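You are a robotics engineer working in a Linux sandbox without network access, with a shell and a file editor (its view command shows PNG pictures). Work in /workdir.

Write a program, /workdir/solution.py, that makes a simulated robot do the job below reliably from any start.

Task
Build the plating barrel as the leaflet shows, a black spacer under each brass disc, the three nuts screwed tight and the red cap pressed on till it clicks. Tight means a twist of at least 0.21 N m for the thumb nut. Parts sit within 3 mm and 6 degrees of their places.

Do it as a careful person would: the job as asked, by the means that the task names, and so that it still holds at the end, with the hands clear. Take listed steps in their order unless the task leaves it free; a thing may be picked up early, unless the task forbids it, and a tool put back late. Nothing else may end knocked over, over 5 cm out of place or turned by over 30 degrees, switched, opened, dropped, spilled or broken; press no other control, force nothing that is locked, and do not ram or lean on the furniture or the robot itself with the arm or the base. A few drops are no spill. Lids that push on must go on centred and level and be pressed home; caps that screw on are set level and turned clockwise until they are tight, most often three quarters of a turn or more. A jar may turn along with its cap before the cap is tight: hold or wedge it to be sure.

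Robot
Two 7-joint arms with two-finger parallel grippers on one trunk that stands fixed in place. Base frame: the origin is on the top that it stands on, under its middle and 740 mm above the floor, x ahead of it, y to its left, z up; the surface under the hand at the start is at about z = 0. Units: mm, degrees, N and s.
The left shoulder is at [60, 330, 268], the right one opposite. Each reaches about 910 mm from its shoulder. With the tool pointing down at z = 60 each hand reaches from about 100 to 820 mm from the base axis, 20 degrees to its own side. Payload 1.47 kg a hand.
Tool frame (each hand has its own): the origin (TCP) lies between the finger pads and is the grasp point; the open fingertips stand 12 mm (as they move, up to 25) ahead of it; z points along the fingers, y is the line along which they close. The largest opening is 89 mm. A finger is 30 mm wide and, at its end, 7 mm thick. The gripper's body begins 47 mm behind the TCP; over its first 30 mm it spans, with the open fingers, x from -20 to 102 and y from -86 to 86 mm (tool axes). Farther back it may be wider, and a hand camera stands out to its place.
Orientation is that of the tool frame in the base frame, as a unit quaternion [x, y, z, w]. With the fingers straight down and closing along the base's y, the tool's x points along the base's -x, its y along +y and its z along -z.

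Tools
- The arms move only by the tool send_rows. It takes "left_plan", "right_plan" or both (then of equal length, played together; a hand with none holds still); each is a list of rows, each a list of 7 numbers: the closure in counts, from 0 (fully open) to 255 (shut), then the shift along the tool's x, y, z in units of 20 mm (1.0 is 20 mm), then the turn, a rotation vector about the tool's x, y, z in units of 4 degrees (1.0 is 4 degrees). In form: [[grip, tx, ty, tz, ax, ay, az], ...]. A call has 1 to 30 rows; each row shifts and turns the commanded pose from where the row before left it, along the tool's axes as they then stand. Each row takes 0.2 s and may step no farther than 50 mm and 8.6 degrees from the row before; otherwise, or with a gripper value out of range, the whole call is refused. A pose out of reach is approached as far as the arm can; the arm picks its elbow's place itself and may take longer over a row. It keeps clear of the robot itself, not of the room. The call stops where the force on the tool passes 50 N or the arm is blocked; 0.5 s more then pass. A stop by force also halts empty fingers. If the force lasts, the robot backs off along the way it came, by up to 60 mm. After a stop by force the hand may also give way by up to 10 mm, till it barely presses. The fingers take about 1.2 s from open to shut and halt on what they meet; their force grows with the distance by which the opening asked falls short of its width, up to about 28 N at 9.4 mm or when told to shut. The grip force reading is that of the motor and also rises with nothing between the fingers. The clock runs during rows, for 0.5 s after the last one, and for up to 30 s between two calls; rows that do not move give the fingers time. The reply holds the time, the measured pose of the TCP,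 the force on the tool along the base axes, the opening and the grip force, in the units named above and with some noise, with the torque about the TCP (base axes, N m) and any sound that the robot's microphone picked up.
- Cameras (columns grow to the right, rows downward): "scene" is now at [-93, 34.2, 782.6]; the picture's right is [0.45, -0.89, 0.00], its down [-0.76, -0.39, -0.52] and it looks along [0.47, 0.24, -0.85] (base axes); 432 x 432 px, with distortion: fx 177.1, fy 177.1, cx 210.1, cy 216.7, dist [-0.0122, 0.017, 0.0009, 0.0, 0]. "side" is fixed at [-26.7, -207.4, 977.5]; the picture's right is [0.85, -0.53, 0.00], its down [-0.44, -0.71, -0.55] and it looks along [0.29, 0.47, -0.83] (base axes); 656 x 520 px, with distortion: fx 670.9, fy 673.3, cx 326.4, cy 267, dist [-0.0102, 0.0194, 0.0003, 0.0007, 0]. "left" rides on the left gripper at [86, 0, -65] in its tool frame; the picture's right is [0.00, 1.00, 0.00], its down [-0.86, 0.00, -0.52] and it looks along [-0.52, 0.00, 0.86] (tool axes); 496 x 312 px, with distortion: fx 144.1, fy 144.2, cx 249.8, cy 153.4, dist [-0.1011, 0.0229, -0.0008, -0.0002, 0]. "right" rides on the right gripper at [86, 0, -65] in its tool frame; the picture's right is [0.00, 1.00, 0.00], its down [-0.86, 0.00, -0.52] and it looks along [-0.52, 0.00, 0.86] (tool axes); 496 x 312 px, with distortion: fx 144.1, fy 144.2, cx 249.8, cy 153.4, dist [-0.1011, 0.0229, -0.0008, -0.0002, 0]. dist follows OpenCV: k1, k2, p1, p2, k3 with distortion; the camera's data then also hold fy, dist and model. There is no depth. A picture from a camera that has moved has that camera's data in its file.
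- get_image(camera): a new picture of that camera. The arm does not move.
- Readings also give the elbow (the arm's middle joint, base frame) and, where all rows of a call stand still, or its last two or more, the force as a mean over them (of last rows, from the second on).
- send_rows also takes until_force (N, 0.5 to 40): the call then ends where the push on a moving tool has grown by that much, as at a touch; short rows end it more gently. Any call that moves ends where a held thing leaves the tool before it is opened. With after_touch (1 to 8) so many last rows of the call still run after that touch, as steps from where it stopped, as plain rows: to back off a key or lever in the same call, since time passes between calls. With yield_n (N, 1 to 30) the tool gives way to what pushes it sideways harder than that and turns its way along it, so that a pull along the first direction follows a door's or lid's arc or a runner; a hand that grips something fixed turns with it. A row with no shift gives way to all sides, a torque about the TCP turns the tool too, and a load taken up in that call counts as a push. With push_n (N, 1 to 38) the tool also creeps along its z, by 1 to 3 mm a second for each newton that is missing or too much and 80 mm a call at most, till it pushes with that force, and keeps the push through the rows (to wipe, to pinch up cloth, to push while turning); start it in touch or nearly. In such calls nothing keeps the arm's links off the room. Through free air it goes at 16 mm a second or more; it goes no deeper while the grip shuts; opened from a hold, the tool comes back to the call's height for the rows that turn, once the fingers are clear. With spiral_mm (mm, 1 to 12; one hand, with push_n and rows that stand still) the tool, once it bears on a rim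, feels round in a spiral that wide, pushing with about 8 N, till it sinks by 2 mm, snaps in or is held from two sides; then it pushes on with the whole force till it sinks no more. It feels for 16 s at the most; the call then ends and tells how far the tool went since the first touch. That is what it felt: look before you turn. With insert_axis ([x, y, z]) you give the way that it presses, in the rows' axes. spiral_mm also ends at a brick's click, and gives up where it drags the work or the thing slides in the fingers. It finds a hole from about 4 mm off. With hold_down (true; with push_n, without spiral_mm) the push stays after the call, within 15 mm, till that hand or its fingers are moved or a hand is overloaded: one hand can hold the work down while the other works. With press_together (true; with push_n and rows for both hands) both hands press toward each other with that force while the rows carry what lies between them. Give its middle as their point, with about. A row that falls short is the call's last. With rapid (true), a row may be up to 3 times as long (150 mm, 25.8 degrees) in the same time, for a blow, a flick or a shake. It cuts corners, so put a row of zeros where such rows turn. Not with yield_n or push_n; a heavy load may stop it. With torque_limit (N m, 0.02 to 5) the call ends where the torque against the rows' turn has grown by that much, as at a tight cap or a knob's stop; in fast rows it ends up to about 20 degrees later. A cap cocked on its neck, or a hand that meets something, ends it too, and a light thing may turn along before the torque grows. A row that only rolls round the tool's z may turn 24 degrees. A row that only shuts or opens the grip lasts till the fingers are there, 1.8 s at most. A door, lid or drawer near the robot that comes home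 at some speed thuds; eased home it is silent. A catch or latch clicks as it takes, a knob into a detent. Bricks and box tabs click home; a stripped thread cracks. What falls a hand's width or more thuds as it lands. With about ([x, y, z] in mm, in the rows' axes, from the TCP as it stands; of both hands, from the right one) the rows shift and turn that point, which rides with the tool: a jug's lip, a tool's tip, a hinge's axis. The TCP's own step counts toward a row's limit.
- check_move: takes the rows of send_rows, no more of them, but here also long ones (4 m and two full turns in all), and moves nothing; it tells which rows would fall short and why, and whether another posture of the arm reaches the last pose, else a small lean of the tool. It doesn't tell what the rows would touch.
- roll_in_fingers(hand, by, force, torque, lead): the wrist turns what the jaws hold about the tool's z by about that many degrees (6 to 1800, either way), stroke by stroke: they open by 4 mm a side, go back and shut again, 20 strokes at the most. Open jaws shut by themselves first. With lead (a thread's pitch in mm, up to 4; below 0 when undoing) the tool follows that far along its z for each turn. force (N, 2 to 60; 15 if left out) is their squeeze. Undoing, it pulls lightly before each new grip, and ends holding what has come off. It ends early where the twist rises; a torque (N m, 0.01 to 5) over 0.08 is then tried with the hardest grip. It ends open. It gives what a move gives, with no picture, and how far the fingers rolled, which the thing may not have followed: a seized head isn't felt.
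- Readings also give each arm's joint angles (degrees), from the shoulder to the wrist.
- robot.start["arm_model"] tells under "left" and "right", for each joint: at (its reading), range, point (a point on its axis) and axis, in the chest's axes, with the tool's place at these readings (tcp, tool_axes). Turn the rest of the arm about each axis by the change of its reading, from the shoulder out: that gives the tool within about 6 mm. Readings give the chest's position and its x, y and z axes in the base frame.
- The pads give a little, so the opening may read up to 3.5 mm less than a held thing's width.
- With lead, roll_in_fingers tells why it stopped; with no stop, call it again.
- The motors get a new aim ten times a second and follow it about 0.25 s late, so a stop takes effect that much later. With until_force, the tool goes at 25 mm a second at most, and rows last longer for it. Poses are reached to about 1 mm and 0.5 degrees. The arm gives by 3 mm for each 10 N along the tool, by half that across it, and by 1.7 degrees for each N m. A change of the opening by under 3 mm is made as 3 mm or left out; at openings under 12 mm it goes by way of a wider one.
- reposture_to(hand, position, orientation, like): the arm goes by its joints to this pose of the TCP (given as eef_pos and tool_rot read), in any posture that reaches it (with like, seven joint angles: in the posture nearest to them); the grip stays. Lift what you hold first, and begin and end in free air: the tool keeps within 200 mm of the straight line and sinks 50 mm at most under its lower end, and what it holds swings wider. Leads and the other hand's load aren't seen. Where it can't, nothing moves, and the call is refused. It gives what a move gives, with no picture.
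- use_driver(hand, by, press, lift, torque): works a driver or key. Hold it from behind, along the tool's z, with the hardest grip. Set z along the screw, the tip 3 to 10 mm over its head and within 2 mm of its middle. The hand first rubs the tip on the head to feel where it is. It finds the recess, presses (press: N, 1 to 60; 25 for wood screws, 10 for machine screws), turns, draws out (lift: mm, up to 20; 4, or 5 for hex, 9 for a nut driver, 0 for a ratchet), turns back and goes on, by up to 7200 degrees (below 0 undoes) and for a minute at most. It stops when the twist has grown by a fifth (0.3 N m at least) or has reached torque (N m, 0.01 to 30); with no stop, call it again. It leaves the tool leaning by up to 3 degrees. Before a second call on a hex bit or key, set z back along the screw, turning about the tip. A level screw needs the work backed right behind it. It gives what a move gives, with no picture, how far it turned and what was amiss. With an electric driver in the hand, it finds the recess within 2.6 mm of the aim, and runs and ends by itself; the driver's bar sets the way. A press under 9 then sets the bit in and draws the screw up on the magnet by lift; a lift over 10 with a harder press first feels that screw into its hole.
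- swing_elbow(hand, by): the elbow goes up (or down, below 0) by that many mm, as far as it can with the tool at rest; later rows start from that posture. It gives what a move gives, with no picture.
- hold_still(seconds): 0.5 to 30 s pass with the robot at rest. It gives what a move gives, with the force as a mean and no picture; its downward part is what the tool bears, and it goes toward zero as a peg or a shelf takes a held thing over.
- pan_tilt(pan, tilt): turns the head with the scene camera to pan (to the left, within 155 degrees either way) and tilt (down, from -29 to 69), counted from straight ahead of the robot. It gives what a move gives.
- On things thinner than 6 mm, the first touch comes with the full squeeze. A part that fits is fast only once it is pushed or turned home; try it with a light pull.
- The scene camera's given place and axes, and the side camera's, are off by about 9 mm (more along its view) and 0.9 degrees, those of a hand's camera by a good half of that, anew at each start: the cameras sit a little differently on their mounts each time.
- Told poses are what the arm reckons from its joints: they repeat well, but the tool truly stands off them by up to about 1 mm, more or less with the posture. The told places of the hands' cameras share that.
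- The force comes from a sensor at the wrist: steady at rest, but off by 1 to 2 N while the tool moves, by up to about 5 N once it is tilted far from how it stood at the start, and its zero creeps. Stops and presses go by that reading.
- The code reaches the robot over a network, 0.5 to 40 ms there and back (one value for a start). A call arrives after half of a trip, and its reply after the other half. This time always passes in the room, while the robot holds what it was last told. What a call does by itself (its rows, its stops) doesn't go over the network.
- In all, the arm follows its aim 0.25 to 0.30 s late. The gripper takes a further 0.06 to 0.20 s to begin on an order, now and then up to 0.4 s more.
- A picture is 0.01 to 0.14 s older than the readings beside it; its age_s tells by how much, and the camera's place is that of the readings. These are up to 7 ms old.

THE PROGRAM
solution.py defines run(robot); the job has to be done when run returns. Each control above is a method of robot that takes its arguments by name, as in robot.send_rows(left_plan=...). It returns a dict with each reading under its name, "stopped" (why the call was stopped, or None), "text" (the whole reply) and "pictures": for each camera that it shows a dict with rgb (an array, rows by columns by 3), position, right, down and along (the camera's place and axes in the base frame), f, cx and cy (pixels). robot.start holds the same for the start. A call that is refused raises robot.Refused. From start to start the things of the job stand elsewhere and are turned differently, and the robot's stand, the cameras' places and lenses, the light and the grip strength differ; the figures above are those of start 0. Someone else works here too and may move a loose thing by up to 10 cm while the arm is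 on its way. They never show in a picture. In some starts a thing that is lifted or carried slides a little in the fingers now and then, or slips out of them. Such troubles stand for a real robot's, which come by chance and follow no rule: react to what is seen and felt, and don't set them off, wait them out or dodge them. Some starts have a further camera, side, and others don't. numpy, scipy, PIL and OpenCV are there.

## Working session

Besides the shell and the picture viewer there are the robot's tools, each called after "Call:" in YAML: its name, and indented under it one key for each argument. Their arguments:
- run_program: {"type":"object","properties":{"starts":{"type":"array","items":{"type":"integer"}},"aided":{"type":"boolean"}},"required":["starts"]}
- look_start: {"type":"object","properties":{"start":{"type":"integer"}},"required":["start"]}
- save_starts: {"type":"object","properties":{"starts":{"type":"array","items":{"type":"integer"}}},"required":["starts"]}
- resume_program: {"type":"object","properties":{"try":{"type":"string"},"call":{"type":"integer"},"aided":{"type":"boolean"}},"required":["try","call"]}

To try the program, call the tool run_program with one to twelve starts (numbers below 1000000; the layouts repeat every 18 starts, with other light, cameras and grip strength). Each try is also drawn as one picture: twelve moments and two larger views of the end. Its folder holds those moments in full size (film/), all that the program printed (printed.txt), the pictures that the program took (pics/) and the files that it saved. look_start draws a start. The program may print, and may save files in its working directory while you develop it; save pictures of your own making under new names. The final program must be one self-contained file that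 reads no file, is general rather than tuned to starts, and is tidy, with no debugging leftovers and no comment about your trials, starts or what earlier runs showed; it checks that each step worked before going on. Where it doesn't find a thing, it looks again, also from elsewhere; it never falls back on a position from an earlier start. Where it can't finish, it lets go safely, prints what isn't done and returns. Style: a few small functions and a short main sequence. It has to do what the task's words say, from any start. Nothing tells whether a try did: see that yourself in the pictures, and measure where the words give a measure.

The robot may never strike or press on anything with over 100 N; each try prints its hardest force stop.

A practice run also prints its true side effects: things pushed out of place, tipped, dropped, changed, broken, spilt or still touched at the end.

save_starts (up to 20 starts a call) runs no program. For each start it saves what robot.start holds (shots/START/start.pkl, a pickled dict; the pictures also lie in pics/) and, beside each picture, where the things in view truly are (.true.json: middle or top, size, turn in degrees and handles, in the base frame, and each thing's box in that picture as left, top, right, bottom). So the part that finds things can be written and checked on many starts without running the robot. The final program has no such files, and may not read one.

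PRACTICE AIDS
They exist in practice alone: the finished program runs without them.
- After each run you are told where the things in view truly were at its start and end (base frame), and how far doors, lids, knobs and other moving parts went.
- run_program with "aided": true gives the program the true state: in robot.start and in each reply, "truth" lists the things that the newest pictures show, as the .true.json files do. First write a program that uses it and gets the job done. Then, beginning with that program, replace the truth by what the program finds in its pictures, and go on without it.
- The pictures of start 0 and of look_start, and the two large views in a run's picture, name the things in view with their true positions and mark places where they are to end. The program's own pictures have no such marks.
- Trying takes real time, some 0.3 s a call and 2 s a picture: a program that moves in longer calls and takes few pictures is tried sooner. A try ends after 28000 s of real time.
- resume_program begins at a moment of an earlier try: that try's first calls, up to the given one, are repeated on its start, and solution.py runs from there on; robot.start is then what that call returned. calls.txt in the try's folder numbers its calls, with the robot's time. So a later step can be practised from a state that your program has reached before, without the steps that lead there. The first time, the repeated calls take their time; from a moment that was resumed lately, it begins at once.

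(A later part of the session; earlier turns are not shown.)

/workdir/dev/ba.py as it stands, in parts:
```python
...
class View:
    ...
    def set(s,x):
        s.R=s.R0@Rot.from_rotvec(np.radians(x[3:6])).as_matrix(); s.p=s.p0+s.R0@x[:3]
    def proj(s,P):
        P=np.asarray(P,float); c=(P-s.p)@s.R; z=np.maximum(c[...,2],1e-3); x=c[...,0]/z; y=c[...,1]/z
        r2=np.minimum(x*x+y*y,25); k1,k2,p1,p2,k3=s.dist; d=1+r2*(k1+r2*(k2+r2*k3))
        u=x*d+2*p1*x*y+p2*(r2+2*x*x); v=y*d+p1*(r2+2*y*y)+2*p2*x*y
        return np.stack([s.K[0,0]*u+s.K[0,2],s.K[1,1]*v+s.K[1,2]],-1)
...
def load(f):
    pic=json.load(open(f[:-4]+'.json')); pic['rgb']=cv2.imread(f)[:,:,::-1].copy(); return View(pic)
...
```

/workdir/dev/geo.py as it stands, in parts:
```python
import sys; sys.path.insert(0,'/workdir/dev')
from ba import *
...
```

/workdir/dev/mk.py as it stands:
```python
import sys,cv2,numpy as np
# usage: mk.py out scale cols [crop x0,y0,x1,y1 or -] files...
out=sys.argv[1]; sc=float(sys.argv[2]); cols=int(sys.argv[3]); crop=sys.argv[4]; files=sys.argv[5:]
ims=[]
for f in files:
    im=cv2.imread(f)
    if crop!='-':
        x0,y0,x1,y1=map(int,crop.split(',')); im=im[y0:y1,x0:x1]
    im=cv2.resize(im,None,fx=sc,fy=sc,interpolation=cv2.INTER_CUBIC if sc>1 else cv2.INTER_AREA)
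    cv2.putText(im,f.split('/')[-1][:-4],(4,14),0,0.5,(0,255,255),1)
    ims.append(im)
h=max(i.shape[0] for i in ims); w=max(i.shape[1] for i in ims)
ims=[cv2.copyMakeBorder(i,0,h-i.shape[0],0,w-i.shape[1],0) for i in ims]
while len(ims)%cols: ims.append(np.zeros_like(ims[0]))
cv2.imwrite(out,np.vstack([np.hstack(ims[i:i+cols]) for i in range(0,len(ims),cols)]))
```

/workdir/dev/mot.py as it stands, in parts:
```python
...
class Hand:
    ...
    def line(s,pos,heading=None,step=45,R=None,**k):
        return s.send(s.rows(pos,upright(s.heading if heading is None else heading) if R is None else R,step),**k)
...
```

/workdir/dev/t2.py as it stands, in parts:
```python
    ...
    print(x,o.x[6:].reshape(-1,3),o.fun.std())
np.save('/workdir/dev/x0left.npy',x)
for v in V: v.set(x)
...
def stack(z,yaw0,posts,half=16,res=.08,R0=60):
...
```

View /workdir/view/a.png

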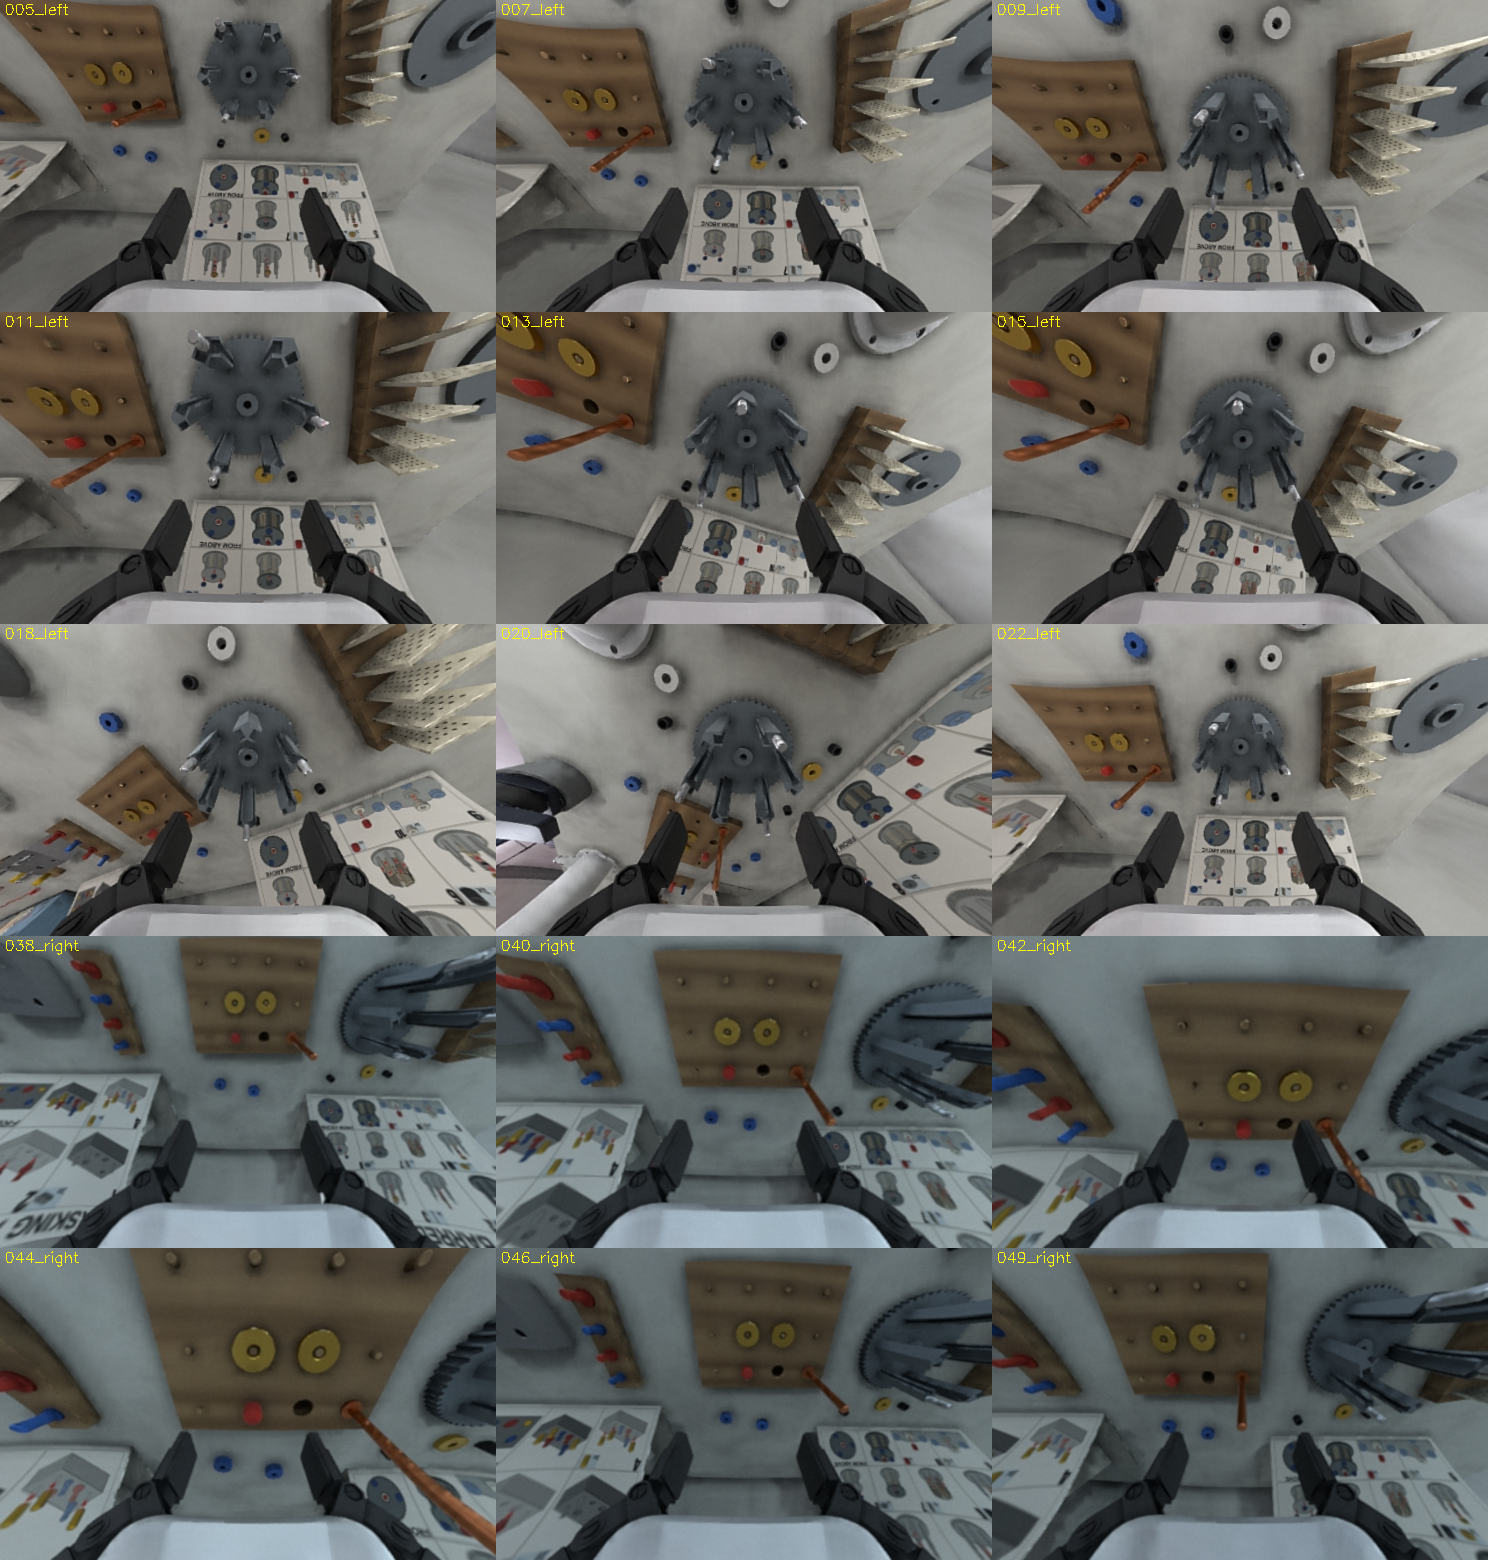

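View /workdir/view/scenes.png

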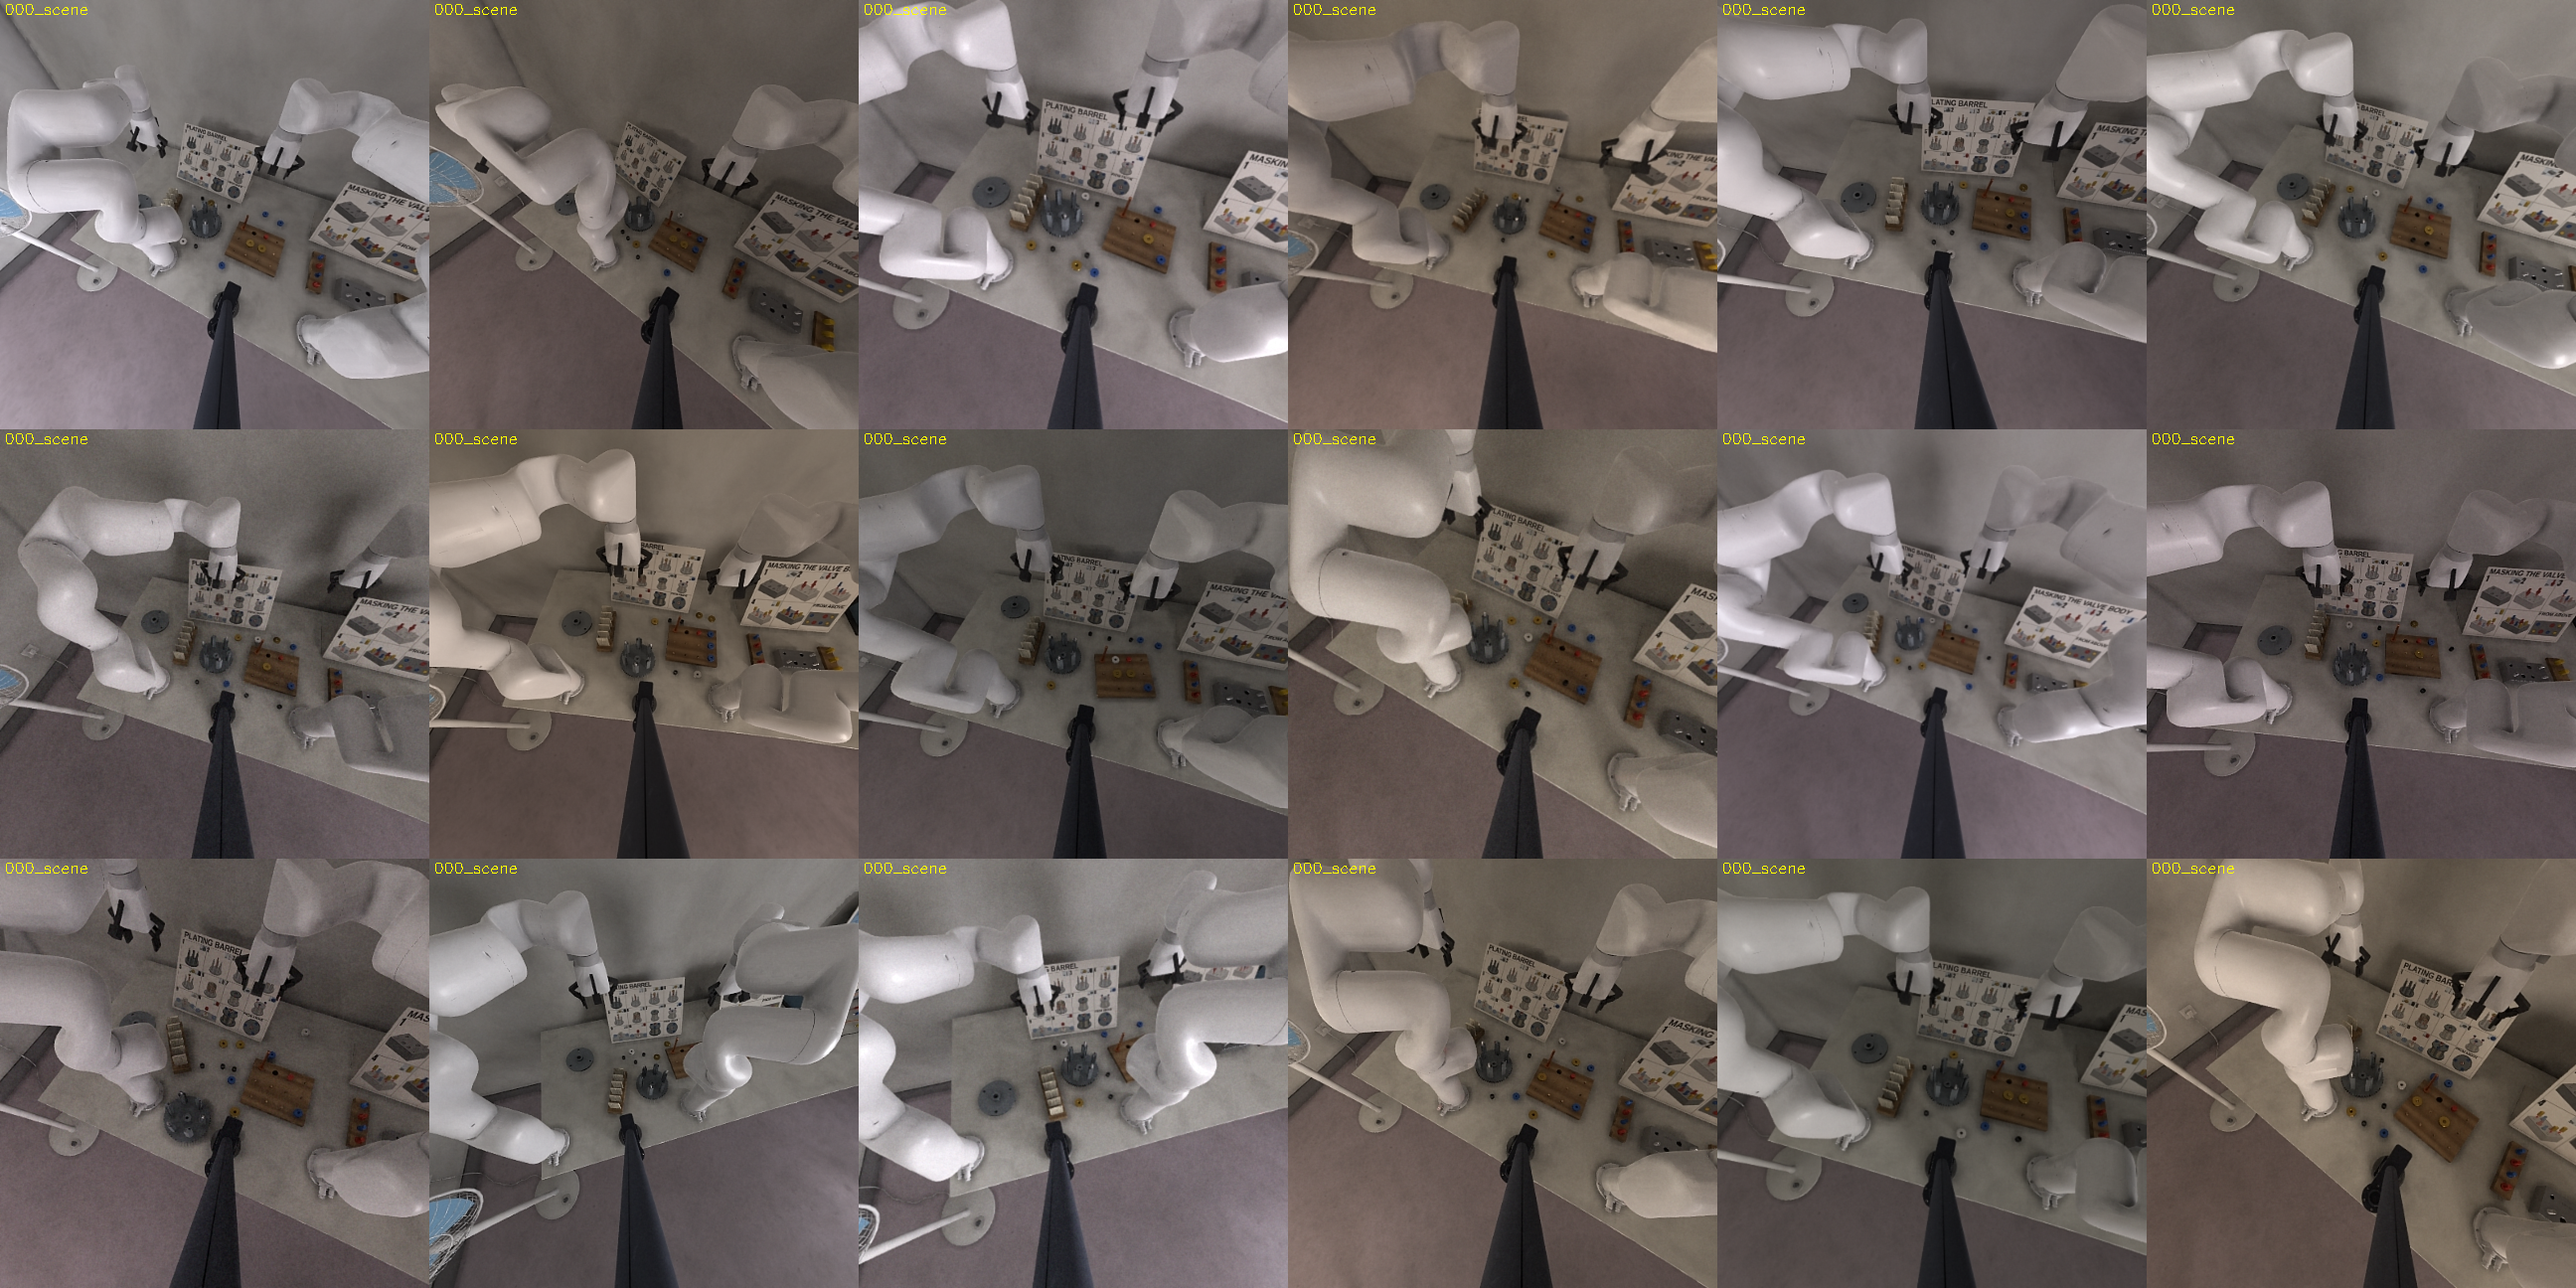

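```bash
cd /workdir; ls runs/003_start0/pics | tail -24; cat runs/003_start0/printed.txt | tail -20 | cut -c1-200; python dev/mk.py view/a.png 1.6 2 - $(ls runs/003_start0/pics/0{6[3-9],7[0-2]}_left.png 2>/dev/null)
```

```text
000_scene.json
000_scene.png
000_side.json
000_side.png
051_left.json
051_left.png
054_left.json
054_left.png
056_left.json
056_left.png
058_left.json
058_left.png
063_left.json
063_left.png
065_left.json
065_left.png
068_left.json
068_left.png
070_left.json
070_left.png
072_left.json
072_left.png
073_side.json
073_side.png
220 12.0 0.0 30.1 [375.8 449.8 294.8]
200 18.8 0.0 31.0 [375.8 449.8 294.8]
160 32.8 0.0 32.2 [375.8 449.8 294.8]
120 46.8 0.0 33.3 [375.8 449.8 294.7]
80 60.8 0.1 34.2 [375.8 449.8 294.7]
40 74.8 0.0 35.4 [375.8 449.8 294.7]
0 88.8 0.1 36.5 [375.8 449.8 294.7]
{'stopped': None, 'text': "left hand would fall short: row 1 (row 1: the arm would meet the robot's body; short by 0.0 mm and 24.0 degrees; another posture of the arm reaches the last pose)", 'left ha
{'stopped': None, 'text': 'every row is in reach', 'every row is in reach': '', 'pictures': {}}
{'stopped': None, 'text': 'left hand would fall short: row 1 (row 1: the arm is stretched; short by 262.0 mm and 0.0 degrees; no clear posture reaches the last pose from here)', 'left hand would fall 
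{'stopped': None, 'text': "left hand would fall short: row 1 (row 1: the arm would meet the robot's body; short by 193.0 mm and 0.0 degrees; no clear posture reaches the last pose from here)", 'left h
snap 0 [479.4 400.1 249.6] [ 0.08696709  0.98762625 -0.01199546  0.12995082]
snap 1 [479.7 299.8 250.2] [ 0.17303201  0.97618061 -0.02200407  0.12902387]
snap 2 [440.7 380.3 170.2] [ 0.08697608  0.98772841 -0.01399615  0.12896454]
snap 3 [439.7 289.7 169.8] [ 0.16898893  0.97693601 -0.01999869  0.12899155]
snap 4 [350.7 130.9 248.6] [ 0.61203734  0.61503752 -0.35002135  0.35302153]
snap 5 [350.7 130.9 248.6] [ 0.61203734  0.61503752 -0.35002135  0.35302153]
snap 6 [350.7 130.9 248.6] [ 0.61203734  0.61503752 -0.35002135  0.35302153]
snap 7 [350.7 130.9 248.6] [ 0.61203734  0.61503752 -0.35002135  0.35302153]
snap 8 [350.7 130.9 248.6] [ 0.61203734  0.61503752 -0.35002135  0.35302153]
```

View /workdir/view/a.png

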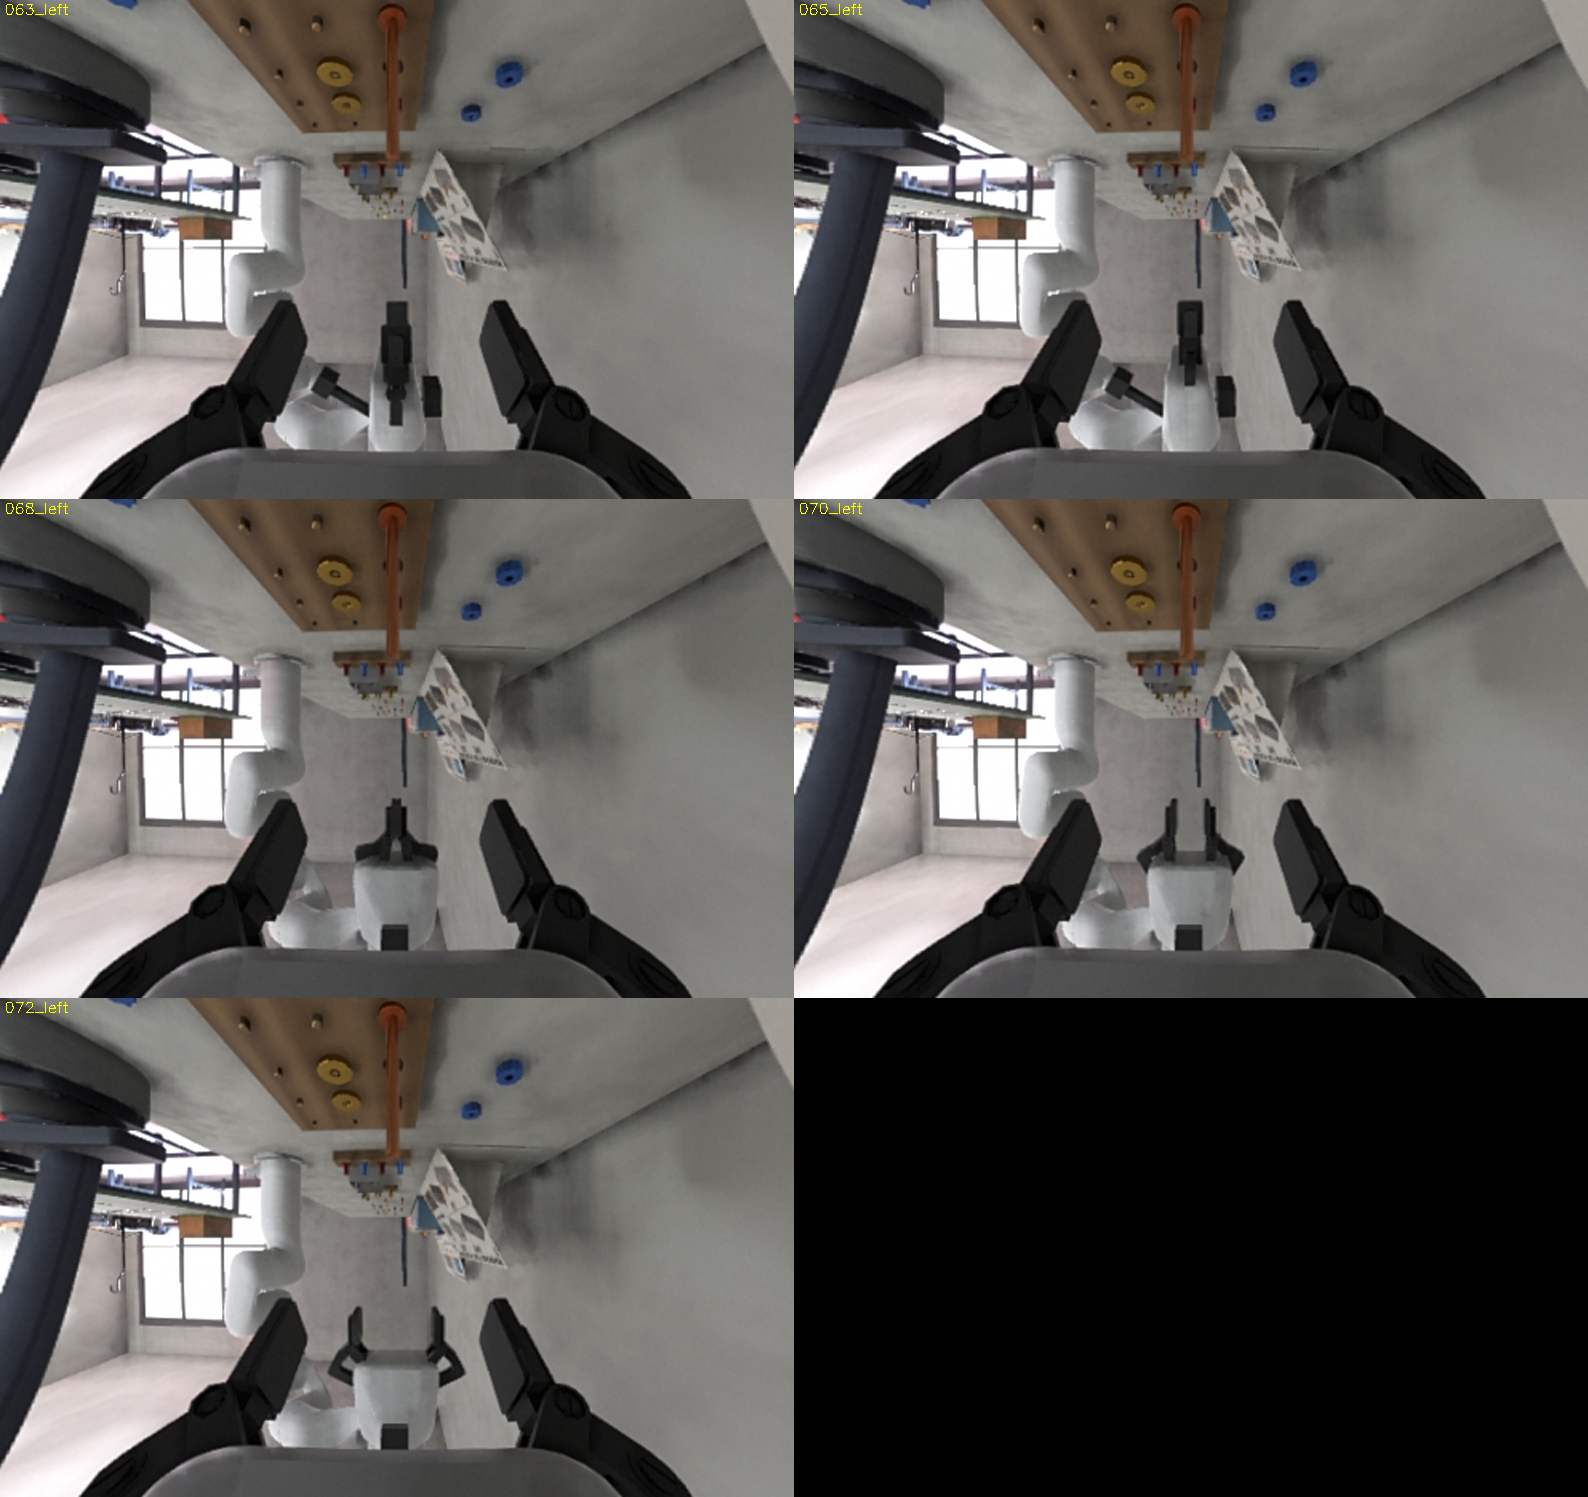

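```bash
cd /workdir; cat > dev/t4.py <<'E'
import sys; sys.path.insert(0,'/workdir/dev')
from geo import *
x0=np.load('dev/x0left.npy'); ims=[]
for n in (63,65,68,70,72):
    v=load(f'runs/003_start0/pics/0{n}_left.png'); v.set(x0)
    g=np.arange(-120,120.1,.5); gz=np.arange(170,-40,-.5)
    X,Z=np.meshgrid(350+g,300+gz); uv=v.proj(np.stack([X,np.full_like(X,-50),Z],-1)).astype(np.float32)
    im=cv2.remap(v.rgb,uv[...,0],uv[...,1],cv2.INTER_CUBIC)[:,:,::-1].copy(); im=(255*(im/255)**.6).astype(np.uint8)
    for k in range(-120,121,20):
        cv2.line(im,((k+120)*2,0),((k+120)*2,500),(0,200,255) if k else (0,0,255),1); cv2.putText(im,str(k),((k+120)*2,12),0,.35,(0,0,255))
    for k in range(-40,171,20):
        cv2.line(im,(0,(170-k)*2),(500,(170-k)*2),(0,200,255) if k else (0,0,255),1); cv2.putText(im,str(k),(0,(170-k)*2),0,.35,(0,0,255))
    ims.append(im); print(v.p)
ims.append(ims[0]*0)
cv2.imwrite('view/a.png',np.vstack([np.hstack(ims[:3]),np.hstack(ims[3:])]))
E
python dev/t4.py
```

```text
[354.95 231.6  205.22]
[354.75 231.5  205.12]
[354.75 231.5  205.12]
[354.75 231.5  205.12]
[354.75 231.5  205.12]
```

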